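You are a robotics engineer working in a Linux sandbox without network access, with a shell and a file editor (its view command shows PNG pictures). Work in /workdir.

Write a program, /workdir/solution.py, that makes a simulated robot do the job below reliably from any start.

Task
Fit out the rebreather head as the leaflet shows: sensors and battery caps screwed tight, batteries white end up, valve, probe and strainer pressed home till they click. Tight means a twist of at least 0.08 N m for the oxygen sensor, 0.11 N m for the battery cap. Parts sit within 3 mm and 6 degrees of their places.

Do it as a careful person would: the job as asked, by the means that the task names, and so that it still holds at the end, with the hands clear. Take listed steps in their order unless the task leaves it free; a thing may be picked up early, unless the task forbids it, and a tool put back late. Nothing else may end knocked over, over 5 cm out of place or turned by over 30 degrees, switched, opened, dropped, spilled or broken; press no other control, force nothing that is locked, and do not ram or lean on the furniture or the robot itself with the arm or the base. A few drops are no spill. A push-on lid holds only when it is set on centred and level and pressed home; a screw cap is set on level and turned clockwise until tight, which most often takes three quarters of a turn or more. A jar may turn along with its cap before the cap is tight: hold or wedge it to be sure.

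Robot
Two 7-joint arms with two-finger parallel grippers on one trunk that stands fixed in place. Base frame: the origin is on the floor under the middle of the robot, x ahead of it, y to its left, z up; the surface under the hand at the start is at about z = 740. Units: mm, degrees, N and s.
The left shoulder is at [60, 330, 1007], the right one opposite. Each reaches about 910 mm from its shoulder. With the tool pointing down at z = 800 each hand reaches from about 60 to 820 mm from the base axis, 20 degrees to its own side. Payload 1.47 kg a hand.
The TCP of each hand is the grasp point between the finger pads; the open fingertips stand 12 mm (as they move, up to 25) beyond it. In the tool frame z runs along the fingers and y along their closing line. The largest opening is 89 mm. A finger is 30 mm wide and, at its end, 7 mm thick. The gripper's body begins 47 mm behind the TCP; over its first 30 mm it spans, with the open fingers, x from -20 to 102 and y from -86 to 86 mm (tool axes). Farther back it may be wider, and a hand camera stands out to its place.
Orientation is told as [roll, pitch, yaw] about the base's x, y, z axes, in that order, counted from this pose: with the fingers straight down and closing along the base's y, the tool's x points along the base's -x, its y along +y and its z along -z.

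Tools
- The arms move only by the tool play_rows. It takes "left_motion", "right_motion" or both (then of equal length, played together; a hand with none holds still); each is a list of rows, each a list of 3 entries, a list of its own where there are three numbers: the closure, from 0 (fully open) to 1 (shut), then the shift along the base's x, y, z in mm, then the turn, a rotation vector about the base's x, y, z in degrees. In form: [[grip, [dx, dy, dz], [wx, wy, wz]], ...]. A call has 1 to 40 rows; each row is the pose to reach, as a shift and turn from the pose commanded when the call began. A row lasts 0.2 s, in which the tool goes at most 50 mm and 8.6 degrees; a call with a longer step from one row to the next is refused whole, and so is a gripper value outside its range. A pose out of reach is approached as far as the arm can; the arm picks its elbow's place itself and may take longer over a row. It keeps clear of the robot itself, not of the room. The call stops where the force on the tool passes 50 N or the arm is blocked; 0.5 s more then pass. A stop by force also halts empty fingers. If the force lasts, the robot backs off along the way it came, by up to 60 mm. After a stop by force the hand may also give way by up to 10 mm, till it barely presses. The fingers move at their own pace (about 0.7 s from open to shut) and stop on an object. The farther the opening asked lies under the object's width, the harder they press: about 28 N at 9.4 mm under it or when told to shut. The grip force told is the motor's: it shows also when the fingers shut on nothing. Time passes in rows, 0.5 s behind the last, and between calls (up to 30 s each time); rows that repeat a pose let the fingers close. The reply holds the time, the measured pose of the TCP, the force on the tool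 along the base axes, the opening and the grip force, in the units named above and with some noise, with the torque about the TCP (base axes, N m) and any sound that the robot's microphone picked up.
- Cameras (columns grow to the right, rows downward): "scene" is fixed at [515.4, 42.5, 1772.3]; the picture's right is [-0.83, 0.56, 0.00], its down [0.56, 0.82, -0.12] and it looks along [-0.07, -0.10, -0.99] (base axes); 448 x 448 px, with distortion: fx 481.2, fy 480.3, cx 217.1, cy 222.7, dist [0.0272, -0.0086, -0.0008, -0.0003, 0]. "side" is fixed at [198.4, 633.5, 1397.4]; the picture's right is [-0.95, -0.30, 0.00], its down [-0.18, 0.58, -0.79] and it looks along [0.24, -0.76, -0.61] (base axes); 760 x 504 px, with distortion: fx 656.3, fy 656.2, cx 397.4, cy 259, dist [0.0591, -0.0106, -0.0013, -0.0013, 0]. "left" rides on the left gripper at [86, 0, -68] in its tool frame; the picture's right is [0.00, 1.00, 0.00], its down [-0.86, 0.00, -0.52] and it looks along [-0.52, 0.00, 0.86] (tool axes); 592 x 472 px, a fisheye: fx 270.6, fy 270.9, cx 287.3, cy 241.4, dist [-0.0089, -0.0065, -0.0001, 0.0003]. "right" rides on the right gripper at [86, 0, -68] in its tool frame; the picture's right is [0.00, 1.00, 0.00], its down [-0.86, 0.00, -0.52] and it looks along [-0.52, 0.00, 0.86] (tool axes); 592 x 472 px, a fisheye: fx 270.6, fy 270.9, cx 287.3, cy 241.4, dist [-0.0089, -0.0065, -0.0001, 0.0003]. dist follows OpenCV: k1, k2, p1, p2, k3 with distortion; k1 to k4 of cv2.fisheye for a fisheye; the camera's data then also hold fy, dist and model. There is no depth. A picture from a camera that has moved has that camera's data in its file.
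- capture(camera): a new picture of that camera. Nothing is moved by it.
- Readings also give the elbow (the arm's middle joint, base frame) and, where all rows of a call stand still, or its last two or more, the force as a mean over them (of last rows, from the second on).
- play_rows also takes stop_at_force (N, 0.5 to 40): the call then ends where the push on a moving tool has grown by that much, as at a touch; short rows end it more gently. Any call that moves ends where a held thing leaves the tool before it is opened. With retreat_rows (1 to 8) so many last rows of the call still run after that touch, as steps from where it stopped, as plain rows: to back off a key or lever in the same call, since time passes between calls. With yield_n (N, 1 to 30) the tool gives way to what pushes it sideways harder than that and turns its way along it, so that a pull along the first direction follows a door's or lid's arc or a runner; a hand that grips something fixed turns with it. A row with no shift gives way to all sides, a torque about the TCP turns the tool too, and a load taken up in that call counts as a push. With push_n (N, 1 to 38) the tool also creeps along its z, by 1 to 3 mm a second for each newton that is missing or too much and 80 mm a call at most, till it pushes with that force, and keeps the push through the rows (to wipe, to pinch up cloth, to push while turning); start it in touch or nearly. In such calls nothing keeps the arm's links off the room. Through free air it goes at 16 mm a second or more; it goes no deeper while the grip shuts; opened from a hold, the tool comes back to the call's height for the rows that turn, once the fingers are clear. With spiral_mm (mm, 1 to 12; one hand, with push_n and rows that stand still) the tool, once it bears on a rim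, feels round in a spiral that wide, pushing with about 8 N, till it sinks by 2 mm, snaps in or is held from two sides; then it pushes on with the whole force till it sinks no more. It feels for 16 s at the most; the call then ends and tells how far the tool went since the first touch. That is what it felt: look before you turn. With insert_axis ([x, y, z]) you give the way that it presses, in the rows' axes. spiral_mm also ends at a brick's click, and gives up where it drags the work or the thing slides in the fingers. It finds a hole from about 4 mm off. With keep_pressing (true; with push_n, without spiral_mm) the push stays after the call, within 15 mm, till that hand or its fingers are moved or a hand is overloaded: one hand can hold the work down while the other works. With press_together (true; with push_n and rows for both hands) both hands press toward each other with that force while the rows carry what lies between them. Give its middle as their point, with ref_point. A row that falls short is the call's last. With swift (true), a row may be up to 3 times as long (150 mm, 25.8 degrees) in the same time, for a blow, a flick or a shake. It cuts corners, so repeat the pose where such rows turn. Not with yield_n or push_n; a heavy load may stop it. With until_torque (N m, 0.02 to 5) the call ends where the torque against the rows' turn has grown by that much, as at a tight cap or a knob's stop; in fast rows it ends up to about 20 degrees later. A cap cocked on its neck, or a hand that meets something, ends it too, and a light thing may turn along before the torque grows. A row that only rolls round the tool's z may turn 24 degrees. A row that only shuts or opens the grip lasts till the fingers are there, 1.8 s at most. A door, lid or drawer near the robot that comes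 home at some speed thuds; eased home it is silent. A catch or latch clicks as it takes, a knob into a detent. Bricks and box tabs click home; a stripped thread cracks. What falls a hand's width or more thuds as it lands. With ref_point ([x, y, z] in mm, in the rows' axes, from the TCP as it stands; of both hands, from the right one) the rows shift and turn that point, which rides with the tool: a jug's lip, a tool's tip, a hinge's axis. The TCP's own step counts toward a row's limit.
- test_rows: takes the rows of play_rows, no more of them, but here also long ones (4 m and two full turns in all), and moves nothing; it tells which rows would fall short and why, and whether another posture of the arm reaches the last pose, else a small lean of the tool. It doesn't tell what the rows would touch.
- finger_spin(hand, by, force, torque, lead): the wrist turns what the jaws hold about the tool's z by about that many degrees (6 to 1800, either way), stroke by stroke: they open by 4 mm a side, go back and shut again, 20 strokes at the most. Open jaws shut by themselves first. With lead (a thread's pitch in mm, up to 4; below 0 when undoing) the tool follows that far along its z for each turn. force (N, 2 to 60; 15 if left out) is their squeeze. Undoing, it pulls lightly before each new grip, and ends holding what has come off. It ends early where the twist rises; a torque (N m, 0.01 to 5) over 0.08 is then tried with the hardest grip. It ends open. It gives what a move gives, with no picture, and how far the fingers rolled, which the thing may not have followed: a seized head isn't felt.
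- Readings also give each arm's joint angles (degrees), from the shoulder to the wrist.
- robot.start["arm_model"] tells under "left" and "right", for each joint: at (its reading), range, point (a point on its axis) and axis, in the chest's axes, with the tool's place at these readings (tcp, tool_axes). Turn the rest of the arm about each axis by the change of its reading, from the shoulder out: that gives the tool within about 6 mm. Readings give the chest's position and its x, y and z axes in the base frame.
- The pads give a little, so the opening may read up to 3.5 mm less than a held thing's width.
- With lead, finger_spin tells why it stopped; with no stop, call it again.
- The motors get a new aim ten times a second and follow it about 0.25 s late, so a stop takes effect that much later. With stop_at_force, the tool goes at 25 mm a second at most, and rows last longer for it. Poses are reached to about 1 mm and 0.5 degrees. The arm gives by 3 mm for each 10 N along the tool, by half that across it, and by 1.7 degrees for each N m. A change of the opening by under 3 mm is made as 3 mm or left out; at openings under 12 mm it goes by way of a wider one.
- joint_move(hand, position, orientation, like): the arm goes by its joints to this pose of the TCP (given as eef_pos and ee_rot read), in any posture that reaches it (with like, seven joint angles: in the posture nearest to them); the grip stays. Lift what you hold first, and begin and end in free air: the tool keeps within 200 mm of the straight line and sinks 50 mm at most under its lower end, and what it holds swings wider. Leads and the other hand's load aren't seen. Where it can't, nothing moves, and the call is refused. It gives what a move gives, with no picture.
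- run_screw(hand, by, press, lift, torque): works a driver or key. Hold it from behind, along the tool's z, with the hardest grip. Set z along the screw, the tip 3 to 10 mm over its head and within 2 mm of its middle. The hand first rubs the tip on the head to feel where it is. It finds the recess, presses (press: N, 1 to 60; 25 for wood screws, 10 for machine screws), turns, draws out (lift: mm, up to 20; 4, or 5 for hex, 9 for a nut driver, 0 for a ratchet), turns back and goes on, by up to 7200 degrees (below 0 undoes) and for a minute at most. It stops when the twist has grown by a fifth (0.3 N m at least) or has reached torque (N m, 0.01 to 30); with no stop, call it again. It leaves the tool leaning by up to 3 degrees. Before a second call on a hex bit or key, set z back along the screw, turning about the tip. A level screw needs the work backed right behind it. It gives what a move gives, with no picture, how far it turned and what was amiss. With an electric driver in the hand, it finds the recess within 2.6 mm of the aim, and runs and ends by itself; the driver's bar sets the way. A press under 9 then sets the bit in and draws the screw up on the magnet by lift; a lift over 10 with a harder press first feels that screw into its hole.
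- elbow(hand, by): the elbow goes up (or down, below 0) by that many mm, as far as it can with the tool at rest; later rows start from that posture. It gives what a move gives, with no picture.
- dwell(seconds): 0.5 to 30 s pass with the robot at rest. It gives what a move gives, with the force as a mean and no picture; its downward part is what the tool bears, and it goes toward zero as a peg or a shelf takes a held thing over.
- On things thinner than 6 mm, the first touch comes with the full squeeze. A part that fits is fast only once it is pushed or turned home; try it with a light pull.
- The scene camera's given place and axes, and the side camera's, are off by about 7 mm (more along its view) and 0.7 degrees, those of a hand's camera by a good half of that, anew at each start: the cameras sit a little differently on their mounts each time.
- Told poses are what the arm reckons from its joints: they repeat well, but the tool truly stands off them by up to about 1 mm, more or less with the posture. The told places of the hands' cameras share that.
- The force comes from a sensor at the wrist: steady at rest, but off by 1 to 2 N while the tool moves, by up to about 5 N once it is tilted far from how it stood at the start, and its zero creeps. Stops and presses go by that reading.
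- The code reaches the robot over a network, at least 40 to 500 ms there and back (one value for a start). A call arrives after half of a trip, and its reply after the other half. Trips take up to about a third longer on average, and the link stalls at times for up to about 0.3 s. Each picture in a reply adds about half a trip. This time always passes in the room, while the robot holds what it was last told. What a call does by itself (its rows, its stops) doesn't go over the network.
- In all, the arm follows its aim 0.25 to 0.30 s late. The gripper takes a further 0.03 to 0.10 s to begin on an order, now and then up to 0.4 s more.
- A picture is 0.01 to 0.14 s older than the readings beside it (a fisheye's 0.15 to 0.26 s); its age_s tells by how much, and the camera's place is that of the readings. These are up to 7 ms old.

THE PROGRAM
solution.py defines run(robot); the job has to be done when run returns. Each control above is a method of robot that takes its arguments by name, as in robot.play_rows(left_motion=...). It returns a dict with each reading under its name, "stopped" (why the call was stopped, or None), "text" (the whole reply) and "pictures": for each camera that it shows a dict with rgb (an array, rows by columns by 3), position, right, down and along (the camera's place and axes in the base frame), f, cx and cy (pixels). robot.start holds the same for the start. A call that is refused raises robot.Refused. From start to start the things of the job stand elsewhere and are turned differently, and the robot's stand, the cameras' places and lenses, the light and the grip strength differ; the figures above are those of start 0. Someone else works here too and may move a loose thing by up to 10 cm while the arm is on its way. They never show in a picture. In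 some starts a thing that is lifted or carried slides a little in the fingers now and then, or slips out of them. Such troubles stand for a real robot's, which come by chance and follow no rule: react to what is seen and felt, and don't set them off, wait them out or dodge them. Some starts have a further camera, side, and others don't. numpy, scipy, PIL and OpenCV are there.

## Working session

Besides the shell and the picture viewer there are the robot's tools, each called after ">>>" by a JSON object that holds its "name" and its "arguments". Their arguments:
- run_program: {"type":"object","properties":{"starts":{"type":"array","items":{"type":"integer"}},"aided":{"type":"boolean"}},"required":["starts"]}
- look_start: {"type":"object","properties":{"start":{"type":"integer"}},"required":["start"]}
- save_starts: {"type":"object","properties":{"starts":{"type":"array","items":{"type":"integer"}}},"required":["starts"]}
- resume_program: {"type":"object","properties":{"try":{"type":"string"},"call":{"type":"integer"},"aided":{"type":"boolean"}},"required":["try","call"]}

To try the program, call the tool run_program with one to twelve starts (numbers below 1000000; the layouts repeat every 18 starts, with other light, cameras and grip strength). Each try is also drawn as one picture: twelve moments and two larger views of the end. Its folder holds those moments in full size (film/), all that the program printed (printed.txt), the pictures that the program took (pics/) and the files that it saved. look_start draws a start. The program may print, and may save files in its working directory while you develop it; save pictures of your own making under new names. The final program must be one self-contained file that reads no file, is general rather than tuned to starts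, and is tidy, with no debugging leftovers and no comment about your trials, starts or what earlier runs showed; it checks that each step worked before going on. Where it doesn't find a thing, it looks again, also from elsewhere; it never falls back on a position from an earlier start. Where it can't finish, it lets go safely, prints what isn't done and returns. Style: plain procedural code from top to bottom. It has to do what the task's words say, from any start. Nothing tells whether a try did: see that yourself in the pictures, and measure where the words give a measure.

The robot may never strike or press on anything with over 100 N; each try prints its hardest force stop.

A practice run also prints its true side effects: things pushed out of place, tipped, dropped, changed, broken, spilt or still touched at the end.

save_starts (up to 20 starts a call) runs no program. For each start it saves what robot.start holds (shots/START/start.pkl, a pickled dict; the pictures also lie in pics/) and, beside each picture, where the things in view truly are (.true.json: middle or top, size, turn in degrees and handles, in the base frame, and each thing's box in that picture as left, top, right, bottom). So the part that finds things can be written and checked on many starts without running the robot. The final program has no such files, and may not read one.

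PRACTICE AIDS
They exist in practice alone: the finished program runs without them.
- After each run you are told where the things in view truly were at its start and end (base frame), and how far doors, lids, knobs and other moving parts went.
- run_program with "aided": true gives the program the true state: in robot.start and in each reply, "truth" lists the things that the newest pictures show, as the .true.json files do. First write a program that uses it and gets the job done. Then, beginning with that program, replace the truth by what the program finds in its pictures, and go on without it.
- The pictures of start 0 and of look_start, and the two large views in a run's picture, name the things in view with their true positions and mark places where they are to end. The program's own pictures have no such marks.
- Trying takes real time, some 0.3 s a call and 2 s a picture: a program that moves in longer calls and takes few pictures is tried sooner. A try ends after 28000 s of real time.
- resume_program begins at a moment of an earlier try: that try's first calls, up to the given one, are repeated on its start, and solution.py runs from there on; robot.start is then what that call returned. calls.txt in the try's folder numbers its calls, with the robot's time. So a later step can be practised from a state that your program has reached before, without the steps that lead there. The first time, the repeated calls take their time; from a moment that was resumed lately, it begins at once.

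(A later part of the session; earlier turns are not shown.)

```bash
cd /workdir && cat src/g_parts.py src/h_plan.py
```

```text
# Finding the parts


def colour_scores(views, kind, positions, axes):
    """For many poses of a part: the share of its outside that has the right colour, and how much that covers."""
    points, normals, areas, colours = skin(kind)
    points, normals = placed(points, positions, axes), normals @ np.swapaxes(axes, -1, -2)
    groups = (colours[:, None] == np.unique(colours)).astype(float)
    areas = areas / np.sqrt(groups @ (areas @ groups))
    shown, matched = 0, 0
    for view in views:
        weights = np.maximum(dot(normals, unit(view["eye"] - points))[..., 0], 0) * areas
        shown += weights.sum(axis=1)
        matched += np.sum(weights * colour_match(view, colours, np.swapaxes(project(view, points), 0, 1)).T, axis=1)
    return matched / shown, (matched - 0.45 * shown) / (0.55 * len(views) * areas.sum() / 4)


def fit(part, views, bodies, reaches=(5, 4, 3, 2, 2), leeway=(20, 20, 20, 30, 30, 30), basis=np.eye(3)):
    """Fits a part's pose to its edges. Leeway is the expected error in mm and degrees along basis."""
    part, moved, leeway = dict(part), np.zeros(6), np.array(leeway, float)
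    for reach in reaches:
        centre = middle(part)
        pieces = [outline_errors(view, part, bodies, reach) for view in views]
        points, errors, slopes, found = (np.concatenate(column) for column in zip(*pieces))
        weight = trust(errors, found, reach)
        rows = np.hstack([slopes @ basis, np.radians(np.cross(points - centre, slopes)) @ basis]) * weight[:, None]
        change = solve([rows, np.diag(1 / leeway)], [errors * weight, -moved / leeway])
        moved += change
        rotation = turn(basis @ change[3:])
        part["position"] = centre + basis @ change[:3] + rotation @ (part["position"] - centre)
        part["axes"] = rotation @ part["axes"]
    part["edges"] = agreement(errors, found)
    part["colour"] = colour_scores(views, part["kind"], part["position"][None], part["axes"][None])[0][0]
    return part


def merit(part):
    return part["colour"] + part["edges"]


def behind_leaflet(eye, points):
    spot = world["leaflet"]
    eye, points = ((p - spot[:3]) @ turn(spot[3] * UP) @ frame(LEAFLET_SLOPE, AHEAD) for p in (eye, points))
    crossing = eye + (points - eye) * (eye[0] / (eye[0] - points[:, :1]))
    return (points[:, 0] > -4) & (abs(crossing[:, 1]) < LEAFLET_HALF + 4) & (crossing[:, 2] < LEAFLET_LENGTH + 4)


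def best_views(views, point, bodies, count):
    """The nearest views that show the space around a point."""
    around = point + np.vstack([np.zeros(3), 14 * heading(spread(0, 360, 60))]) + 8 * UP
    around = around[distance_to(bodies, around) > 0]
    wide = point + 36 * heading(spread(0, 360, 45))
    good = []
    for view in views:
        if visible(view, wide).all() and not behind_leaflet(view["eye"], point[None] + 0 * UP).any():
            if visible(view, around, bodies).sum() > 0.7 * len(around):
                good.append(view)
    return sorted(good, key=lambda view: length(view["eye"] - point))[:count]


def work_space():
    """A grid of points over the part of the table where things can lie."""
    points = standing(grid(marks(-250, 330, 5), marks(-480, 480, 5), [5, 15, 28, 44]), world["board"])
    points[:, 2] += ground(points) - TABLE_Z
    local = (points - world["leaflet"][:3]) @ turn(world["leaflet"][3] * UP)
    in_leaflet = (abs(local[:, 1]) < LEAFLET_HALF + 4) & (local @ np.cross(LEFT, LEAFLET_SLOPE) > -4)
    return points[~in_leaflet]


def unexplained(view, bodies):
    """Which pixels of a view show neither its own hand nor one of some solids."""
    mask = np.zeros(view["image"].shape[:2], np.float32)
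    cv2.circle(mask, (round(view["cx"]), round(view["cy"])), round(view["f"] * 1.03), 1, -1)
    shapes = [placed(box_shell(low, high, 50), *view["tool"]) for low, high in list(zip(*hand_boxes(view["width"])))[:9]]
    shapes += [placed(cylinder_shell(*section[:3]), position, axes) for stack, position, axes in bodies for section in stack]
    for points in shapes:
        cv2.fillConvexPoly(mask, cv2.convexHull(project(view, points).round().astype(np.int32)), 0)
    return cv2.erode(mask, np.ones((3, 3)))


def seeds(views, colour, points, bodies):
    """Points that several views agree to have a colour, the surest and nearest to the board first."""
    votes, counts = 0, 0
    for view in views:
        mask = unexplained(view, bodies)
        both = sample(np.dstack([cv2.blur(colour_map(view, colour) * mask, (5, 5)), mask]), project(view, points))
        votes, counts = votes + both[:, 0], counts + both[:, 1]
    agreed = votes / (counts + 1.5)
    points, agreed = points[agreed > 0.2], agreed[agreed > 0.2]
    beyond = length(np.maximum(abs(points - world["board"][:3])[:, :2] - BOARD_HALF, 0))
    points, found = points[np.argsort(beyond / 300 - agreed)], []
    while len(points) and len(found) < 14:
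        found.append(points[0])
        points = points[length(points[:, :2] - points[0, :2]) > 28]
    return found


def rough_poses(views, kind, seed):
    """Poses of a part resting near a seed, for several ways of lying or standing, that explain the colours."""
    random, level = np.random.default_rng(0), KEY_COLOURS[kind][1]
    if kind == "bar":
        axes = turn((world["head"][3] + np.arange(-90, 90, 15))[:, None] * UP)
    else:
        axes = frame(np.vstack([UP, -UP, heading(spread(0, 360, 22.5))]), [0.6, 0.7, 0.4])
    keys = np.tile(seed, (len(axes), 1))
    for shift, lean, tries, keep in ((10, 0, 24, 9), (7, 10, 24, 7), (4, 10, 24, 5), (2.5, 6, 24, 4), (1.5, 3, 24, 4)):
        noise = (random.normal(size=(2, len(axes), tries, 3)) * (np.arange(tries) > 0)[:, None]).reshape(2, -1, 3)
        axes = turn(lean * noise[0] * ([0, 0, 1] if kind == "bar" else 1)) @ np.repeat(axes, tries, axis=0)
        keys = np.repeat(keys, tries, axis=0) + shift * noise[1] * [1, 1, 0]
        points = placed(skin(kind)[0], keys - level * axes[..., 2], axes)
        keys[:, 2] -= (points[..., 2] - ground(points)).min(axis=1) - 11 * (kind == "bar")
        tilts = angle(axes[..., 2], UP)
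        scores = colour_scores(views, kind, keys - level * axes[..., 2], axes)[1]
        scores -= 0.003 * abs((tilts + 45) % 90 - 45) + 0.1 * (tilts > 135)
        tops = tries * np.arange(len(scores) // tries) + scores.reshape(-1, tries).argmax(axis=1)
        best = []
        for i in tops[np.argsort(-scores[tops])]:
            if len(best) < keep and all(angle(axes[i, :, 2], axes[j, :, 2]) > 30 or kind == "bar" for j in best):
                best.append(i)
        keys, axes, scores = keys[best], axes[best], scores[best]
    good = scores > max(0, scores[0] - 0.4)
    return [dict(kind=kind, position=k - level * a[:, 2], axes=a) for k, a in zip(keys[good], axes[good])]


def best_fit(guesses, views, bodies):
    """The best of some guesses at a part after fitting; it may leave its resting pose if that fits better."""
    fits = [fit(part, views, bodies, (4, 3, 2), (4, 4, 2, 3, 3, 10)) for part in guesses]
    fits = sorted(fits, key=lambda part: merit(part) - 0.08 * (part["axes"][2, 2] < -0.7), reverse=True)[:2]
    fits += [fit(part, views, bodies, (5, 3, 2, 2)) for part in fits]
    return max(fits, key=lambda part: merit(part) - 0.08 * (part["axes"][2, 2] < -0.7), default=None)


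def plausible(part):
    return part is not None and part["edges"] > 0.42 and part["colour"] > 0.45 and merit(part) > 1.15


def find_parts(views, kind, points, others, count):
    """So many parts of a kind in the views, or fewer, the best first."""
    found, bodies = [], solids(others)
    for on_head in (False, True):
        for seed in seeds(views, KEY_COLOURS[kind][0], points, solids(others, head=not on_head)):
            sure = [part for part in found if merit(part) > 1.4]
            near = best_views(views, seed, bodies, 4)
            if len(sure) < count and len(near) > 1 and distance_to(solids(sure, head=False), seed) > 8:
                part = best_fit(rough_poses(near[:3], kind, seed), near, bodies)
                if plausible(part) and distance_to(bodies, middle(part)) > 4:
                    rivals = [p for p in found if distance_to(solids([p], head=False), middle(part)) < 4]
                    found = [p for p in found if all(p is not r for r in rivals)] + [max(rivals + [part], key=merit)]
        if len(found) >= count:
            break
    return sorted(found, key=merit, reverse=True)[:count]


def missing(kind):
    """How many parts of a kind are neither in place nor in a hand."""
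    open_places = [place for place in PLACES if PLACES[place][0] == kind and place not in world["fitted"]]
    return len(open_places) - sum(part["kind"] == kind for part in world["held"].values())


def find_loose_parts(views):
    world["loose"], points = [], work_space()
    for kind in KEY_COLOURS:
        if missing(kind) > 0:
            world["loose"] += find_parts(views, kind, points, world["loose"] + fitted_parts(), missing(kind))
# Choosing holds and poses. A hold is a part's pose in the tool frame, with its width and a cost.


def axial_hold(kind, pitch, level, over, cost):
    """The part lies between the pads, its top pitched from the palm toward the camera.

    The point of its axis that is at a level over its foot lies so far behind the fingertips.
    """
    axes, span = turn(-pitch * LEFT) @ TOOL_DOWN, GRIPS[kind][2]
    position = (fingertip(span) - over) * UP - level * axes[:, 2]
    return dict(kind=kind, position=position, axes=axes, width=span, cost=cost)


def top_holds(kind, pitches=(0, 10, -10, 20, -20, 30, -30)):
    _, top, _, depth = GRIPS[kind]
    holds = [axial_hold(kind, pitch, top - depth, 0, abs(pitch) / 10) for pitch in pitches]
    if kind == "bar":
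        holds = [dict(hold, axes=hold["axes"] @ turn(spin * UP)) for hold in holds for spin in (90, -90)]
    return holds


def side_holds(kind, levels, pitches):
    holds, deepest = [], min(GRIPS[kind][2] / 2 - 2.5, 10)
    for (i, level), pitch, over in itertools.product(enumerate(levels), pitches, marks(0, deepest, 2.5)):
        bite = over + 10 * abs(np.cos(np.radians(pitch)))
        if bite > 4:
            cost = 0.5 * i + abs(abs(pitch) - 90) / 40 + max(7 - bite, 0) / 2 + (deepest - over) / 20
            holds += [axial_hold(kind, sign * pitch, level, over, cost + 0.3 * (sign > 0)) for sign in (-1, 1)]
    return holds


def carrying_holds(kind):
    """Any hold that will do to take a part to another spot, also the one from end to end."""
    holds = top_holds(kind)
    if kind != "bar":
        holds += side_holds(kind, [np.mean(GRIPS[kind][:2])], (50, 60, 70, 80, 90))
    for sign, over in itertools.product((-1, 1), (3, 5, 7)) if kind != "bar" and height(kind) < 70 else ():
        position = (fingertip(height(kind)) - over) * UP - sign * height(kind) / 2 * LEFT
        holds.append(dict(kind=kind, position=position, axes=frame(sign * LEFT, -UP), width=height(kind), cost=4 - over / 5))
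    return holds


def tool_pose(part, hold, spin=0.0):
    """Where the tool is when it has a part in a hold, for one or many spins about the part's axis."""
    axes = part["axes"] if part["kind"] == "bar" else frame(part["axes"][:, 2], UP + 0.001 * AHEAD)
    axes = axes @ turn(np.multiply.outer(spin, UP)) @ hold["axes"].T
    return part["position"] - axes @ hold["position"], axes


def backed_off(pose, distance):
    return pose[0] - distance * pose[1][..., 2], pose[1]


def taking_poses(given, taken):
    """The poses, in the giver's tool frame, from which the other hand can take a part over."""
    giver, opening = hand_shell(given["width"]), taken["width"] + TAKING_GAP
    base = dict(given, kind="bar", axes=frame(given["axes"][:, 2], LEFT))
    poses = [tool_pose(base, taken, spin) for spin in (0, 180)]
    return [pose for pose in poses if clearance(giver, [pose, backed_off(pose, 25)], opening) > 1.8]


def giving_holds(kind, taken):
    """The side holds that leave room for the other hand at the part's top."""
    levels = GRIPS[kind][1] - GRIPS[kind][3] - np.array([18, 21, 24])
    return [hold for hold in side_holds(kind, levels, (80, 90, 100, 112, 125, 140)) if taking_poses(hold, taken)]


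def arm_cost(hand, positions, axes):
    """How awkward poses are for an arm; inf where it can't reach them."""
    stretch, twist, bend = arm_strain(hand, positions, axes)
    lean = angle(axes[..., 2], -UP)
    cost = np.maximum(stretch - 615, 0) / 12 + np.maximum(240 - stretch, 0) / 20 + np.maximum(abs(twist) - 110, 0) / 30
    cost = cost + abs(twist) / 400 + (lean / 30) ** 2 + np.maximum(45 - bend, 0) / 10
    for failed_hand, position, failed_axes in world["failed"]:
        same = (length(positions - position) < 25) & (length(axes - failed_axes).max(axis=-1) < 0.35)
        cost = cost + 3 * same * (failed_hand == hand)
    return np.where((stretch > 649) | (abs(twist) > 165) | (bend < 25) | (lean > 65), np.inf, cost)


def cheapest(hand, part, holds, points, gaps, rise=None):
    """The cheapest way to have a part in one of some holds, with room for the hand among points.

    The hand comes along its own axis or, with a rise, from so much higher. Returns the cost, the
    hold, the tool's pose and the gap by which the fingers are open.
    """
    best = (np.inf, None, None, None)
    if not holds:
        return best
    spins = np.zeros(1) if part["kind"] == "bar" else np.arange(0, 360, 10)
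    positions, axes = (np.concatenate(column) for column in zip(*[tool_pose(part, hold, spins) for hold in holds]))
    holds = [hold for hold in holds for _ in spins]
    starts = positions + rise * UP if rise else backed_off((positions, axes), APPROACH)[0]
    costs = np.maximum(arm_cost(hand, positions, axes), arm_cost(hand, starts, axes)) + [hold["cost"] for hold in holds]
    tips = np.array([[(x, y * (h["width"] / 2 + 10), fingertip(h["width"])) for x in (-15, 15) for y in (-1, 1)] for h in holds])
    tips = positions[:, None] + tips @ np.swapaxes(axes, 1, 2)
    costs[(tips[..., 2] - ground(tips)).min(axis=1) < 1] = np.inf
    for i in np.argsort(costs)[:400]:
        if costs[i] >= best[0]:
            break
        poses = [(positions[i] + share * (starts[i] - positions[i]), axes[i]) for share in (0, 0.4, 0.8)]
        for gap in gaps:
            room = clearance(points, poses, holds[i]["width"] + gap)
            cost = costs[i] + max(4.5 - room, 0) * 1.5 + (gaps[0] - gap) / 4
            if room > 1.5 and cost < best[0]:
                best = (cost, holds[i], poses[0], gap)
            if room > 4.5:
                break
    return best


def best_grasp(hand, part, holds):
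    return cheapest(hand, part, holds, obstacles(middle(part), part), (16, 12, 8))


def best_placing(hand, place, hold):
    rim, seat = PLACES[place][2:4]
    part = at_place(place, seat + 4)
    return cheapest(hand, part, [hold], obstacles(middle(part)), (RELEASE_GAP,), rim - seat + 4)


def plan(place):
    """The cheapest way to bring a part to a place: cost, part, first hand, its holds, and the hold handed over to."""
    kind, options = PLACES[place][0], []
    parts = [part for part in world["loose"] if part["kind"] == kind]
    for hand in HANDS:
        holds = [dict(hold, cost=best_placing(hand, place, hold)[0]) for hold in top_holds(kind)]
        holds = sorted([hold for hold in holds if hold["cost"] < np.inf], key=lambda hold: hold["cost"])
        options += [(best_grasp(hand, part, holds)[0], part, hand, holds, None) for part in parts]
        for taken in holds[:1] if kind != "bar" else ():
            given, giver = giving_holds(kind, taken), other(hand)
            options += [(best_grasp(giver, part, given)[0] + taken["cost"] + 3, part, giver, given, taken) for part in parts]
    return min(options, key=lambda option: option[0], default=(np.inf,))


def meeting(giver, taken):
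    """Poses of the giver and the taker in which they lean toward each other over the board."""
    given, options = world["held"][giver], []
    top = given["position"] + given["axes"][:, 2] * height(given["kind"])
    for position, axes in taking_poses(given, taken):
        pair = frame(UP + axes[:, 2], UP - axes[:, 2])
        for y, yaw, lean in itertools.product(marks(-180, 180, 45), (-30, -15, 0, 15, 30), (-15, 0, 15)):
            first = turn(yaw * UP) @ turn(lean * AHEAD) @ frame(-UP, -SIDE[giver] * LEFT) @ pair.T
            origin = standing([-30, y, flight_level() + 55 - TABLE_Z], world["board"]) - first @ top
            poses = (origin, first), (origin + first @ position, first @ axes)
            cost = arm_cost(giver, *poses[0]) + arm_cost(other(giver), *poses[1]) + abs(yaw) / 60
            options.append((cost + 0.5 * (abs(y) < 130), poses))
    cost, poses = min(options, key=lambda option: option[0], default=(np.inf, None))
    if cost == np.inf:
        raise Setback("the hands cannot meet")
    return poses


def parking(hand):
    """A pose in which a hand sets its load down on a free spot of the board."""
    hold = world["held"][hand]
    kind, by_top = hold["kind"], hold["axes"][2, 2] < -0.8
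    spots = standing(grid(marks(-110, 50, 20), marks(-250, 250, 20), [BOARD_HEIGHT]), world["board"])
    things = obstacles(world["board"][:3], radius=400)
    things = things[things[:, 2] > TABLE_Z + BOARD_HEIGHT + 2][::5, :2]
    room = np.array([length(things - spot[:2]).min() for spot in spots])
    costs = np.maximum(60 - room, 0) / 5 + length((spots - world["shoulder"][hand] * [1, 0.3, 0])[:, :2]) / 150
    options = []
    for i in np.argsort(costs)[:10]:
        points = obstacles(spots[i])
        for degrees in (0,) if by_top else (0, 45, -45, 90, -90, 180):
            axes = turn(world["head"][3] * UP) if by_top else frame(heading(degrees), UP)
            part = dict(kind=kind, position=spots[i] - axes[:, 2] * height(kind) / 2, axes=axes)
            part["position"][2] += spots[i, 2] + 1 - shell(part)[:, 2].min()
            if distance_to(solids([part], head=False), points[points[:, 2] > spots[i, 2] + 2]).min() > 4:
                cost, _, pose, _ = cheapest(hand, part, [dict(hold, cost=0)], points, (RELEASE_GAP,), 30)
                options.append((cost + costs[i] + abs(degrees) / 180, pose))
    cost, pose = min(options, key=lambda option: option[0], default=(np.inf, None))
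    return pose if cost < np.inf else None
```

```bash
cd /workdir && cat src/i_looking.py src/j_tasks.py
```

```text
# Looking about


def eye_pose(hand, eye):
    """A pose in which a hand's camera looks down from a point."""
    axes = outward_pose(hand, eye - 85 * UP, lean=12)[1]
    return eased(hand, eye - axes @ world["mount"][hand][0], axes)


def look_from(eyes):
    """Views from pairs of points, the first for the left hand and the second for the right."""
    views = []
    for pair in eyes:
        travel({hand: eye_pose(hand, eye) for hand, eye in zip(HANDS, pair)})
        views += [look(hand) for hand in HANDS]
    return views


def about_head(spots, level):
    return [[world["head"][:3] + [x, y * SIDE[hand], level] for hand in HANDS] for x, y in spots]


def locate_head():
    """Finds the head from above the middle of the table, and if need be from elsewhere."""
    hand = HANDS[0]
    for x, y in ((620, 185), (700, 150), (540, 300)):
        views = look_from([[np.array([x, y * SIDE[h], 1080.0]) for h in HANDS]])
        find_disc(views)
        make_way(hand)
        travel({hand: eye_pose(hand, world["head"][:3] + [20, 20, 260])})
        if find_sockets(look(hand)) > 0.5:
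            return views
    raise Setback("the head is not to be seen")


def calibrate_hand(hand):
    """Looks at the head from four sides and fits the camera's mounting."""
    make_way(hand)
    set_opening(hand, 50, wait=False)
    centre, views = world["head"][:3] + 180 * UP, []
    for twist in np.array([-135, -45, 45, 135]):
        travel({hand: eased(hand, centre, turn(twist * UP) @ frame(-UP, outward(hand, centre)))})
        views.append(look(hand))
    if calibrate(hand, views) < 0.4:
        raise Setback(f"the {hand} camera could not be calibrated on the head")
    set_opening(hand, FULL_OPENING, wait=False)
    return views


def get_bearings():
    """Finds the head, calibrates both cameras, and finds the board, the leaflet and the parts."""
    views = locate_head()
    world["board"] = world["head"] - np.append(HEAD_ON_BOARD, 0)
    for hand in HANDS:
        views += calibrate_hand(hand)
    travel({HANDS[-1]: rest_pose(HANDS[-1])})
    views = [aim(view) for view in views] + look_from(about_head(SURVEY, 320))
    for _ in range(2):
        for hand in HANDS:
            set_gain(hand, [view for view in views if view["hand"] == hand])
        for view in views:
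            view["maps"].clear()
        find_board(views[-6:])
    find_leaflet(views[-6:])
    find_loose_parts(views)


def survey(place):
    """Looks the table over anew: where the head is, whether a place is filled, and where the parts lie."""
    for hand in HANDS:
        set_opening(hand, FULL_OPENING, wait=False)
        travel({hand: rest_pose(hand)})
    views = look_from(about_head(SURVEY, 320))
    world["fitted"].pop(place, None)
    try:
        track_head(views[0])
    except Setback:
        locate_head()
        track_head(look(HANDS[0]))
        views = look_from(about_head(SURVEY, 320))
    for level in PLACES[place][3:]:
        if seen_in_place(place, level, views[:4]):
            world["fitted"][place] = level
    find_loose_parts(views)
    if place not in world["fitted"] and not any(part["kind"] == PLACES[place][0] for part in world["loose"]):
        find_loose_parts(views + look_from(about_head(SECOND_SURVEY, 260)))


def seen_in_place(place, level, views):
    """Whether views show a part upright in its place."""
    part = at_place(place, level)
    others = [at_place(*item) for item in world["fitted"].items() if item[0] != place]
    seen = fit(part, views, solids(others), (3, 2, 2), (2, 2, 2, 3, 3, 3))
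    return seen["edges"] > 0.5 and length(middle(seen) - middle(part)) < 2.5


def open_end_down(cap, views):
    """The cap with its foot at the end whose middle looks darker than its rim."""
    axes, darkness = cap["axes"], []
    spokes = heading(spread(0, 360, 20)) @ axes.T
    for sign in (-1, 1):
        centre, values = middle(cap) + sign * axes[:, 2] * height("cap") / 2, []
        for view in views:
            if angle(view["eye"] - centre, sign * axes[:, 2]) < 70 and visible(view, centre[None])[0]:
                rim, bore = (sample(colour_map(view, "light"), project(view, centre + r * spokes)) for r in (14.4, 6))
                values.append(np.median(rim) - np.median(bore))
        darkness.append(np.mean(values) if values else 0.12)
    if darkness[0] >= darkness[1]:
        return cap
    return dict(cap, position=cap["position"] + axes[:, 2] * height("cap"), axes=axes * [1, -1, -1])


def inspect(hand, part, pose):
    """Looks at a part from close by and corrects its pose and those of its neighbours."""
    stance = backed_off(pose, APPROACH)
    twist = arm_strain(hand, *pose)[1]
    lying_cap = part["kind"] == "cap" and part["axes"][2, 2] < 0.7
    views = []
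    for roll in (180, 90, 0) if lying_cap else (90, 0):
        axes = turn(np.sign(twist) * roll * UP) @ stance[1]
        travel({hand: hover(hand, stance[0], axes) if roll else stance})
        views.append(look(hand))
    for near in sorted(world["loose"], key=lambda p: length(middle(p) - middle(part))):
        if length(middle(near) - middle(part)) < 90:
            seen = fit(near, views, solids([p for p in world["loose"] if p is not near] + fitted_parts()), (7, 5, 3, 2, 2))
            if seen["edges"] > 0.5 and seen["colour"] > 0.45:
                near.update(seen)
            elif near is part:
                raise Setback(f"the {part['kind']} is not where it was")
    if lying_cap:
        part.update(open_end_down(part, views))


def measure_hold(hand, views):
    """Fits the held part to views; it keeps close to what the grasp gave unless it has slid."""
    position, axes = tool(hand)
    part = in_base(world["held"][hand], position, axes)
    seen = fit(part, views, (), (12, 8, 5, 3, 2, 2), (8, 0.5, 8, 1, 15, 1), axes)
    slid = length(seen["position"] - part["position"]) > 2.5 or angle(seen["axes"][:, 2], part["axes"][:, 2]) > 3
    steady = fit(part, views, (), (3, 2, 2), (0.5, 0.3, 0.3, 0.5, 0.5, 0.5), axes)
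    if len(views) == 1 and not (slid and seen["edges"] > steady["edges"] + 0.05):
        seen = steady
    if seen["edges"] < 0.35:
        raise Setback(f"the {part['kind']} is not seen in the {hand} hand")
    world["held"][hand] = in_frame(seen, position, axes)
# The job


def make_way(hand):
    """Takes the other hand out of this one's way."""
    if not arrived(other(hand), rest_pose(other(hand))):
        travel({other(hand): rest_pose(other(hand))})


def close_on(hand, hold, pose):
    """Feels its way to a pose and shuts the fingers on a part."""
    start = tool(hand)
    stopped = move(hand, *pose, step=5, rest=1, stop_at_force=5)
    if not (stopped and length(tool(hand)[0] - pose[0]) > 2.5):
        opening = width(hand)
        set_opening(hand, 0)
        if -5 < width(hand) - hold["width"] < 2.5:
            world["held"][hand] = in_frame(in_base(hold, *pose), *tool(hand))
            world["held"][hand]["position"][1] = hold["position"][1]
            return
        set_opening(hand, opening)
    world["failed"].append((hand, *pose))
    move(hand, *start)
    raise Setback(f"the {hand} hand missed the {hold['kind']}")


def release(hand, gap=RELEASE_GAP):
    set_opening(hand, world["held"].pop(hand)["width"] + gap)


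def pick(hand, part, holds):
    make_way(hand)
    _, hold, pose, gap = best_grasp(hand, part, holds)
    set_opening(hand, hold["width"] + gap, wait=False)
    for _ in range(2):
        inspect(hand, part, pose)
        planned = pose
        _, hold, pose, gap = best_grasp(hand, part, holds)
        if hold is None:
            raise Setback(f"there is no room to take the {part['kind']}")
        if angle(pose[1][:, 0], planned[1][:, 0]) < 60 or part["kind"] == "cap":
            break
    set_opening(hand, hold["width"] + gap, wait=False)
    travel({hand: backed_off(pose, APPROACH)})
    close_on(hand, hold, pose)
    world["loose"] = [p for p in world["loose"] if p is not part]
    move(hand, tool(hand)[0] + 25 * UP, step=12)


def hand_over(giver, taken):
    """Passes a part from a side hold to the other hand, which takes it by the top."""
    taker = other(giver)
    giving, taking = meeting(giver, taken)
    set_opening(taker, taken["width"] + TAKING_GAP, wait=False)
    travel({giver: giving})
    travel({taker: backed_off(taking, APPROACH + 15)})
    measure_hold(giver, [look(hand) for hand in HANDS])
    poses = [(tool(giver)[0] + tool(giver)[1] @ p, tool(giver)[1] @ r) for p, r in taking_poses(world["held"][giver], taken)]
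    if not poses or min(angle(pose[1][:, 0], taking[1][:, 0]) for pose in poses) > 30:
        raise Setback(f"the {taken['kind']} lies badly in the {giver} hand")
    taking = min(poses, key=lambda pose: angle(pose[1][:, 0], taking[1][:, 0]))
    move(taker, *backed_off(taking, 30))
    close_on(taker, taken, taking)
    release(giver, TAKING_GAP)
    move(giver, *backed_off(tool(giver), 60), rest=3)
    measure_hold(taker, [look(hand) for hand in HANDS])
    return taker


def put_down(hand):
    """Sets a held part down on a free spot."""
    make_way(hand)
    pose = parking(hand)
    if pose is None:
        raise Setback("there is no free spot")
    travel({hand: (pose[0] + 25 * UP, pose[1])})
    move(hand, pose[0] - 8 * UP, step=4, stop_at_force=3)
    release(hand)
    move(hand, *backed_off(tool(hand), APPROACH))


def rearrange(kind):
    """Takes a part that cannot be had as it lies, or else its neighbour, to a free spot."""
    wanted = [part for part in world["loose"] if part["kind"] == kind]
    if not wanted:
        raise Setback(f"no {kind} is to be seen")
    for part in sorted(world["loose"], key=lambda p: min(length(middle(p) - middle(w)) for w in wanted))[: len(wanted) + 2]:
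        holds = carrying_holds(part["kind"])
        cost, hand = min((best_grasp(hand, part, holds)[0], hand) for hand in HANDS)
        if cost < np.inf:
            pick(hand, part, holds)
            return put_down(hand)
    raise Setback(f"the {kind} is out of reach")


def fetch(place):
    """Brings a part for a place into a hand that can set it in; returns that hand."""
    cost, *way = plan(place)
    if cost == np.inf:
        rearrange(PLACES[place][0])
        survey(place)
        cost, *way = plan(place)
    if cost == np.inf:
        raise Setback(f"no {PLACES[place][0]} can be taken yet")
    part, hand, holds, taken = way
    pick(hand, part, holds)
    return hand_over(hand, taken) if taken else hand


def foot_level(hand):
    return in_base(world["held"][hand], *tool(hand))["position"][2] - world["head"][2]


def pose_over(hand, place, level):
    """The pose nearest to the present one that has the held part upright over its place."""
    hold, target, axes = world["held"][hand], at_place(place, level), tool(hand)[1]
    if hold["kind"] == "bar":
        return tool_pose(target, hold)
    axes = turn(swing(axes @ hold["axes"][:, 2], UP)) @ axes
    return target["position"] - axes @ hold["position"], axes


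def line_up(hand, place):
    """Looks at the head and at the held part, and brings the part just over its socket."""
    for level in (PLACES[place][2] + 12, PLACES[place][2] + 4):
        view = look(hand)
        track_head(view)
        measure_hold(hand, [view])
        move(hand, *pose_over(hand, place, level), step=12, rest=3)


def set_in(hand, place):
    """Lowers the held part into its socket, and feels for the hole if it lands on the rim."""
    kind, _, rim, seat, _ = PLACES[place]
    make_way(hand)
    cost, _, pose, _ = best_placing(hand, place, dict(world["held"][hand], cost=0))
    if cost == np.inf:
        raise Setback(f"the {kind} cannot be set in as it is held")
    travel({hand: hover(hand, pose[0] + (rim - seat + 25) * UP, pose[1])})
    inside = rim - min(0.5 * (rim - seat), 5)
    for attempt in range(4):
        line_up(hand, place)
        move(hand, *pose_over(hand, place, seat - 6), step=3, stop_at_force=4)
        if foot_level(hand) > inside and attempt > 0:
            play({hand: [tool(hand)] * 2}, push_n=8, spiral_mm=4, insert_axis=[0, 0, -1])
        if seat + 4 < foot_level(hand) < inside:
            move(hand, *pose_over(hand, place, seat - 6), step=3, stop_at_force=4 + 3 * attempt)
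        if seat - 4 < foot_level(hand) < min(inside, seat + (12 if kind in PRESSES else 4)):
            world["fitted"][place] = seat
            return
        move(hand, tool(hand)[0] + (rim + 18 - foot_level(hand)) * UP, step=12, rest=3)
    raise Setback(f"the {kind} did not go into its socket")


def let_go(hand):
    release(hand)
    move(hand, tool(hand)[0] + 30 * UP, step=15, rest=3)


def upright_holds(kind):
    """Holds along a part's axis; one that leans a little reaches farther."""
    return [dict(hold, cost=10 * hold["cost"]) for hold in top_holds(kind, (0, 1, -1, 2, -2))]


def screw_tight(hand, place):
    """Takes a part that is set in along its axis and turns it until it is tight."""
    kind, home = PLACES[place][0], PLACES[place][4]
    part = at_place(place, world["fitted"][place])
    options = {h: cheapest(h, part, upright_holds(kind), obstacles(middle(part)), (12,), 10) for h in HANDS}
    hand = min(HANDS, key=lambda h: options[h][0] - 2 * (h == hand))
    cost, hold, pose, gap = options[hand]
    if cost == np.inf:
        raise Setback(f"no hand reaches the {kind} from above")
    make_way(hand)
    set_opening(hand, hold["width"] + gap, wait=False)
    travel({hand: eased(hand, *backed_off(pose, 30), limit=648)})
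    track_head(look(hand))
    position = pose[0] + at_place(place, world["fitted"][place])["position"] - part["position"]
    if move(hand, position, pose[1], step=5, rest=1, stop_at_force=5):
        move(hand, tool(hand)[0] + 30 * UP)
        raise Setback(f"the {kind} is not where it was set in")
    for _ in range(4):
        reply = send("finger_spin", hand=hand, by=1800, torque=TORQUES[kind], lead=THREAD_LEAD)
        if reply["stopped"]:
            break
    set_opening(hand, hold["width"] + gap, wait=False)
    move(hand, *eased(hand, *backed_off(tool(hand), 30), limit=648), step=15, rest=3)
    if "torque asked for" not in (reply["stopped"] or ""):
        raise Setback(f"the {kind} did not come tight")
    world["fitted"][place] = home
    return hand


def clicked():
    send("dwell", seconds=0.5)
    return any("snap" in sound or "click" in sound for sound in world["sounds"])


def press_home(hand, place):
    """Presses a part that is set in with the tips of the shut fingers until it clicks."""
    kind = PLACES[place][0]
    part = at_place(place, PLACES[place][4])
    pushers = [axial_hold(kind, pitch, height(kind), 0, abs(pitch) / 5) for pitch in (0, 5, -5, 10, -10)]
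    pushers = [dict(p, width=0, position=p["position"] + (fingertip(0) - fingertip(p["width"]) + 8) * UP) for p in pushers]
    options = {h: cheapest(h, part, pushers, obstacles(middle(part)), (0,), 15) for h in HANDS}
    hand = min(HANDS, key=lambda h: options[h][0] - 2 * (h == hand))
    cost, _, pose, _ = options[hand]
    if cost == np.inf:
        raise Setback(f"no hand reaches the {kind} from above")
    make_way(hand)
    travel({hand: (pose[0] + 15 * UP, pose[1])})
    track_head(look(hand))
    set_opening(hand, 0)
    position = pose[0] + at_place(place, PLACES[place][4])["position"] - part["position"]
    move(hand, position + 8 * UP, pose[1])
    for force in (24, 36):
        move(hand, position - 22 * UP, step=2, stop_at_force=force)
        move(hand, position + 8 * UP)
        if clicked():
            break
    set_opening(hand, 50, wait=False)
    move(hand, position + 20 * UP, rest=3)
    if not clicked():
        raise Setback(f"the {kind} did not click")
    return hand


def fill(place, hand):
    """Sets a part into its place unless it is there, makes it fast, and sees that it is right."""
    kind = PLACES[place][0]
    if place not in world["fitted"]:
        hand = fetch(place)
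        world["sounds"].clear()
        set_in(hand, place)
        if kind in PRESSES:
            play({hand: [tool(hand)] * 12}, push_n=PRESSES[kind], yield_n=2, insert_axis=[0, 0, -1])
        let_go(hand)
    if kind in TORQUES:
        hand = screw_tight(hand, place)
    if kind in PRESSES and not clicked():
        hand = press_home(hand, place)
    view = look(hand)
    track_head(view)
    if not seen_in_place(place, PLACES[place][4], [view]):
        raise Setback(f"the {kind} is not seen in its place")


def free_hands():
    for hand in list(world["held"]):
        put_down(hand)


def persist(place):
    """Fills a place, with a fresh look at the table after each setback; returns whether it is done."""
    for attempt in range(ATTEMPTS):
        try:
            if attempt:
                free_hands()
                survey(place)
            fill(place, None)
            return True
        except Setback as setback:
            print(f"{place}: {setback}")
    return False


def begin(robot):
    start = robot.start
    world.update(robot=robot, reading=start, sounds=[], loose=[], failed=[], fitted={}, held={})
    world.update(grip={}, shoulder={}, mount={}, calibration={}, gain={})
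    for hand in HANDS:
        picture, (position, axes) = start["pictures"][hand], tool(hand)
        camera = np.column_stack([picture[name] for name in ("right", "down", "along")])
        world["mount"][hand] = (picture["position"] - position) @ axes, axes.T @ camera
        world["shoulder"][hand] = np.add(start["chest position"], start["arm_model"][hand]["point"][0])
        world["calibration"][hand], world["grip"][hand] = np.zeros(6), 0.0


def run(robot):
    begin(robot)
    to_do = list(PLACES)
    try:
        get_bearings()
        while to_do and persist(to_do[0]):
            to_do.pop(0)
        free_hands()
        for hand in HANDS:
            travel({hand: rest_pose(hand)})
    except Setback as setback:
        print(setback)
    print("Not done: " + ", ".join(to_do) if to_do else "The head is fitted out.")
```

```bash
cd /workdir && cat devwrap.py dev_survey.py mock.py off.py ev.py dbg.py mk_truth.py
```

```text
# ---- development wrapper ----
import os, pickle, time, traceback
np.set_printoptions(suppress=True, precision=1, linewidth=200)
_LOG = open("log.txt", "w"); _VIEWS = []; _STACK = []
_START = int(os.path.basename(os.getcwd()).split("start")[-1]) if "start" in os.path.basename(os.getcwd()) else -1
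_NAMES={'oxygen sensor':'sensor','battery':'battery','battery cap':'cap','centre tube':'tube','solenoid valve':'valve','temperature probe':'probe','strainer cap':'strainer','water trap sleeve':'sleeve','sensor contact bar':'bar','rebreather head':'head'}
_TRUTH = [[]]
def log(*a): print("%6.1f" % world["reading"]["time"], " " * len(_STACK), *a, file=_LOG, flush=True)
def _things(T): return (T["things"] if isinstance(T, dict) else T) or []
def _err(part):
    c = middle(part); ts = [t for t in _TRUTH[0] if _NAMES.get(t["name"]) == part["kind"]]
    if not ts: return "-"
    t = min(ts, key=lambda t: length(c - t["centre"]))
    return "err %s tilt %.1f/%s" % (c - t["centre"], angle(part["axes"][:, 2], UP), t["tilt"])
def _desc(p): return "%s c%s a%s e%.2f c%.2f %s" % (p["kind"], middle(p), np.round(p["axes"][:, 2], 2).tolist(), p.get("edges", -1), p.get("colour", -1), _err(p))
def _hold(h): return "hold p%s pitch %.1f roll %.1f e%.2f" % (h["position"], np.degrees(np.arctan2(h["axes"][0, 2], -h["axes"][2, 2])), np.degrees(np.arcsin(h["axes"][1, 2])), h.get("edges", -1))
_send = send
def send(control, **k):
    r = _send(control, **k)
    hands = [h for h in HANDS if h + "_motion" in k or k.get("hand") == h]
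    opts = {a: b for a, b in k.items() if not a.endswith("motion") and a not in ("hand", "insert_axis")}
    extra = [l[:110] for l in r["text"].split("\n") if l and not l.startswith(("stopped", "left_", "right_", "time", "chest", "left joints", "right joints", "truth"))]
    for h in hands:
        log(".", control[:6], h[0], len(k.get(h + "_motion", [])), opts or "", r[h + "_eef_pos"], r[h + "_ee_rot"], "F", r[h + "_contact_force"], "w", r[h + "_gripper_width"],
            ("J", [round(j) for j in r[h + "_joint angles"]], np.round(arm_strain(h, *tool(h)))) if k.get("swift") or control != "play_rows" else "",
            ("foot %.1f" % foot_level(h)) if h in world["held"] and not k.get("swift") else "", (r["stopped"] or "")[:90], extra or "")
    return r
def look(hand):
    reply = world["robot"].capture(camera=hand); listen(reply)
    view = make_view(hand, reply["pictures"][hand])
    if reply.get("truth"): _TRUTH[0] = _things(reply["truth"])
    keep = {k: v for k, v in view.items() if k not in ("image", "maps", "rgb")}
    keep.update(png=cv2.imencode(".png", view["rgb"])[1], truth=_TRUTH[0], stack=list(_STACK), time=world["reading"]["time"], tools={h: tool(h) for h in HANDS}, widths={h: width(h) for h in HANDS},
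        world=pickle.loads(pickle.dumps({k: v for k, v in world.items() if k not in ("robot", "reading")})))
    _VIEWS.append(keep); log("look", hand[0], "#%d" % (len(_VIEWS) - 1))
    with open("views.pkl", "ab") as f: pickle.dump(keep, f)
    return view
def _wrap(name, after=None, quiet=False):
    f = globals()[name]
    def g(*a, **k):
        if not quiet: log(">", name, [x for x in a if isinstance(x, str)])
        _STACK.append(name); t = time.process_time()
        try: r = f(*a, **k)
        except Setback as e:
            _STACK.pop(); log("!", name, e); raise
        _STACK.pop()
        if after: log("<", name, "cpu %.1f" % (time.process_time() - t), after(r, *a))
        return r
    globals()[name] = g
def _head():
    t = [t for t in _TRUTH[0] if t["name"] == "rebreather head"]
    return "head %s true %s" % (world["head"], (t[0]["centre"], t[0]["yaw"]) if t else "")
for _n in ("get_bearings", "survey", "pick", "hand_over", "put_down", "rearrange", "set_in", "screw_tight", "press_home", "fill", "reset_posture", "close_on"): _wrap(_n)
_wrap("find_sockets", lambda r, *a: (r, _head()), True)
_wrap("calibrate", lambda r, h, v: (round(r, 2), np.round(world["calibration"][h], 2).tolist(), _head()), True)
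_wrap("find_board", lambda r, *a: world["board"], True)
_wrap("find_leaflet", lambda r, *a: world["leaflet"], True)
_wrap("find_loose_parts", lambda r, *a: "".join("\n            " + _desc(p) for p in world["loose"]), True)
_wrap("fit_head", lambda r, *a: (round(r, 2), _head()), True)
_wrap("inspect", lambda r, h, p, pose: _desc(p), True)
_wrap("measure_hold", lambda r, h, v: (_hold(world["held"][h]), _err(in_base(world["held"][h], *tool(h)))), True)
_wrap("plan", lambda r, *a: (round(r[0], 1), (r[2], middle(r[1]), r[4] and _hold(r[4])) if len(r) > 1 else ""), True)
_wrap("seen_in_place", lambda r, *a: (a[0], r), True)
_close = close_on
def close_on(hand, hold, pose):
    log("grasp", _hold(hold), "lean %.0f" % angle(pose[1][:, 2], -UP)); return _close(hand, hold, pose)
_run = run
def run(robot):
    if robot.start.get("truth"): _TRUTH[0] = _things(robot.start["truth"])
    try: (globals().get("dev_run") or _run)(robot)
    except Exception:
        traceback.print_exc(file=_LOG); _LOG.flush(); print(traceback.format_exc()[-400:])
    log("END", world["fitted"])
def dev_run(robot):
    begin(robot); get_bearings()
    look_from(about_head(SECOND_SURVEY, 260))
    for place in PLACES:
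        plan(place)
"""kinematic mock: checks rows, tracks poses"""
import pickle,numpy as np
from scipy.spatial.transform import Rotation as Ro
D=np.diag([-1.,1,-1])
class Mock:
    class Refused(Exception): pass
    def __init__(s,n):
        s.start=pickle.load(open(f'/workdir/shots/{n}/start.pkl','rb')); s.r={k:v for k,v in s.start.items() if k not in('pictures','arm_model')}; s.r['text']=''
        s.P={h:np.array(s.r[h+'_eef_pos']) for h in('left','right')}; s.R={h:Ro.from_euler('xyz',s.r[h+'_ee_rot'],degrees=True).as_matrix()@D for h in s.P}
        s.hook=None; s.G=None
    def reply(s):
        s.r=dict(s.r)
        for h in s.P:
            s.r[h+'_eef_pos']=s.P[h].round(2).tolist(); s.r[h+'_ee_rot']=Ro.from_matrix(s.R[h]@D).as_euler('xyz',degrees=True).round(2).tolist()
            j=list(s.r[h+'_joint angles']); j[2]=0; j[6]=float(s.G['joint_senses'](h)[1]*s.G['arm_strain'](h,s.P[h],s.R[h])[1]); s.r[h+'_joint angles']=j
        return s.r
    def play_rows(s,**k):
        s.r['stopped']=None; s.r['text']=''; f=3 if k.get('swift') else 1
        for h in s.P:
            rows=k.get(h+'_motion')
            if not rows: continue
            assert 1<=len(rows)<=40
            p0,R0=s.P[h],s.R[h]
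            for g,d,w in rows:
                p=p0+d; R=Ro.from_rotvec(w,degrees=True).as_matrix()@R0
                assert np.linalg.norm(p-s.P[h])<=50*f and np.degrees(Ro.from_matrix(R@s.R[h].T).magnitude())<=8.6*f,(p-s.P[h],np.degrees(Ro.from_matrix(R@s.R[h].T).magnitude()))
                s.P[h],s.R[h]=p,R; s.r[h+'_gripper_width']=88.8*(1-g)
                if s.hook and s.hook(s,h,k): break
        s.r['time']+=0.7+0.2*len(k.get('left_motion') or k.get('right_motion'))
        return s.reply()
    def capture(s,camera): return dict(s.r,pictures=s.start['pictures'])
    def dwell(s,seconds): return s.reply()
    def finger_spin(s,**k): s.r['stopped']='the twist at the wrist rose to the torque asked for'; s.r['time']+=85; return s.reply()
    def joint_move(s,**k): raise s.Refused()
    def elbow(s,**k): return s.reply()
import glob,pickle,sys,time,os
sys.path.insert(0,'/workdir')
from tools_mont import mont
for f in sorted(glob.glob('/workdir/src/*.py')): exec(compile(open(f).read(),f,'exec'))
np.set_printoptions(suppress=True,precision=1,linewidth=180)
NAMES={'oxygen sensor':'sensor','battery':'battery','battery cap':'cap','centre tube':'tube','solenoid valve':'valve','temperature probe':'probe','strainer cap':'strainer','water trap sleeve':'sleeve','sensor contact bar':'bar'}
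def raw(d):
    out=[]
    with open(f'/workdir/runs/{d}/views.pkl','rb') as f:
        while True:
            try: out.append(pickle.load(f))
            except EOFError: return out
def ready(v):
    v['rgb']=cv2.imdecode(v['png'],1); v['maps']={}; v['image']=cv2.GaussianBlur(v['rgb'].astype(np.float32),(0,0),.6); return aim(v)
def restore(v):
    world.clear(); world.update(pickle.loads(pickle.dumps(v['world'])))
    r={}
    for h in HANDS:
        p,R=v['tools'][h]; r[h+'_eef_pos']=p; r[h+'_ee_rot']=Rotation.from_matrix(R@TOOL_DOWN).as_euler('xyz',degrees=True); r[h+'_gripper_width']=v['widths'][h]
    world['reading']=r
def load(s):
    V=raw(f'{9 if s<9 else 10:03d}_start{s}'); restore(V[-1]); T={}
    for v in V:
        for t in v['truth']:
            if t['name'] in NAMES: T[t['name'],tuple(t['centre'])]=t
    return [ready(v) for v in V],list(T.values())
def draw(view,part,im,col=(0,255,255),s=1,o0=(0,0)):
    for u in project(view,outline(part,view['eye'])[0])-o0: cv2.circle(im,(int((u[0]+.5)*s),int((u[1]+.5)*s)),0 if s<4 else 1,col,-1)
def crop(view,part,size=200,mm=50,label='',mark=True):
    c=middle(part); u=np.round(project(view,c)); h=int(270*mm/np.linalg.norm(view['eye']-c))
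    im=cv2.getRectSubPix(view['rgb'],(2*h+1,2*h+1),tuple(map(float,u)))
    im=cv2.resize(im,(size,size),interpolation=cv2.INTER_CUBIC)[:,:,::-1].copy()
    if mark: draw(view,part,im,s=size/(2*h+1),o0=u-h)
    cv2.putText(im,label,(2,12),0,.4,(0,0,255)); return im
def from_truth(t,V):
    kind=NAMES[t['name']]; c=np.array(t['centre'])
    if kind=='bar': return dict(kind=kind,position=c-8*UP,axes=turn((t['yaw']+90)*UP))
    if t['tilt']<3: dirs=[UP]
    else: dirs=[heading(a)*np.sin(np.radians(t['tilt']))+UP*np.cos(np.radians(t['tilt'])) for a in ([t['yaw']+90,t['yaw']-90] if t['tilt']>45 else range(0,360,10))]
    A=frame(np.array(dirs),[.6,.7,.4]); P=c-A[...,2]*height(kind)/2
    vs=best_views(V,c,solids([]),4)
    ps=[fit(dict(kind=kind,position=P[i],axes=A[i]),vs,[],(2,),(.5,)*6) for i in range(len(A))]
    i=int(np.argmax([merit(p) for p in ps])); return dict(kind=kind,position=P[i],axes=A[i])
import os; os.environ['OMP_NUM_THREADS']=os.environ['OPENBLAS_NUM_THREADS']='1'
exec(open('/workdir/off.py').read()); cv2.setNumThreads(1)
from multiprocessing import Pool
TP=pickle.load(open('/workdir/truth_parts.pkl','rb'))
SEL=eval(sys.argv[1]) if len(sys.argv)>1 else list(range(16))
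def one(s):
    V,T=load(s); V=[V[i] for i in SEL]; t=time.process_time(); find_loose_parts(V); t=time.process_time()-t
    out=[]; used=set(); lo=9
    for p in TP[s]:
        c=[(length(middle(q)-middle(p)),i) for i,q in enumerate(world['loose']) if q['kind']==p['kind']]
        d,i=min(c,default=(99,0))
        if d<15:
            q=world['loose'][i]; used.add(i); a=angle(q['axes'][:,2],p['axes'][:,2]); lo=min(lo,merit(q))
            if p['kind'] in('cap','sleeve'): a=min(a,180-a)
            if d>4 or a>12: out.append('%s%s d%.0f a%.0f m%.2f'%(p['kind'],middle(p).round(),d,a,merit(q)))
        else:
            vs=best_views(V,middle(p),solids([]),4); q=fit(p,vs,solids([]),(3,2),(2,)*6) if vs else dict(edges=0,colour=0)
            out.append('MISS %s%s n%d e%.2f c%.2f'%(p['kind'],middle(p).round(),len(vs),q['edges'],q['colour']))
    out+=['FALSE %s%s e%.2f c%.2f'%(q['kind'],middle(q).round(),q['edges'],q['colour']) for i,q in enumerate(world['loose']) if i not in used]
    return '%d cpu %.0f lo %.2f: '%(s,t,lo)+'; '.join(out)
with Pool(2) as P:
    for r in P.imap(one,eval(sys.argv[2]) if len(sys.argv)>2 else list(TP)): print(r,flush=True)
exec(open('/workdir/off.py').read())
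TP=pickle.load(open('/workdir/truth_parts.pkl','rb'))
for s,kind in eval(sys.argv[1]):
    V,T=load(s); V=V[:16]; others=[p for p in TP[s] if list(KEY_COLOURS).index(p['kind'])<list(KEY_COLOURS).index(kind)]; bodies=solids(others)
    print(s,kind,[middle(p).round().tolist() for p in TP[s] if p['kind']==kind]); t=time.time()
    sd=seeds(V,KEY_COLOURS[kind][0],work_space(),bodies); print(' seeds t %.1f'%(time.time()-t))
    for seed in sd:
        near=best_views(V,seed,bodies,4); t=time.time()
        R=rough_poses(near[:3],kind,seed) if len(near)>1 else []; t1=time.time()-t
        F=[fit(p,near,bodies,(4,3,2,2),(4,4,2,3,3,10)) for p in R]
        print('  ',seed.round(),len(near),'t %.1f %.1f'%(t1,time.time()-t-t1),['%s t%.0f e%.2f c%.2f'%(middle(f).round(),angle(f['axes'][:,2],UP),f['edges'],f['colour']) for f in sorted(F,key=merit)[::-1][:2]])
exec(open('/workdir/off.py').read())
out={}
for s in range(18):
    V,T=load(s)
    if len(V)<20: continue
    out[s]=[dict(from_truth(t,V),t=t) for t in T]
    print(s,len(T),[(p['kind'],p['t']['tilt'],p['t']['centre'][2]) for p in out[s] if p['t']['tilt'] not in (0,89,90,91)])
pickle.dump(out,open('/workdir/truth_parts.pkl','wb'))
```

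```bash
cd /workdir; ls runs; ls v | tail -30
```

```text
002_start9
003_start0
004_start0
004_start1
005_start0
005_start11
005_start13
005_start16
005_start17
005_start2
005_start3
005_start5
005_start9
006_start0
006_start18
006_start36
006_start54
007_start108
007_start126
007_start7
007_start72
007_start90
008_start0
008_start5
009_start0
009_start1
009_start2
009_start3
009_start4
009_start5
009_start6
009_start7
009_start8
010_start10
010_start11
010_start12
010_start13
010_start14
010_start15
010_start16
010_start17
010_start9
a.png
l1.png
l2.png
m1.png
m2.png
m3.png
side.png
```

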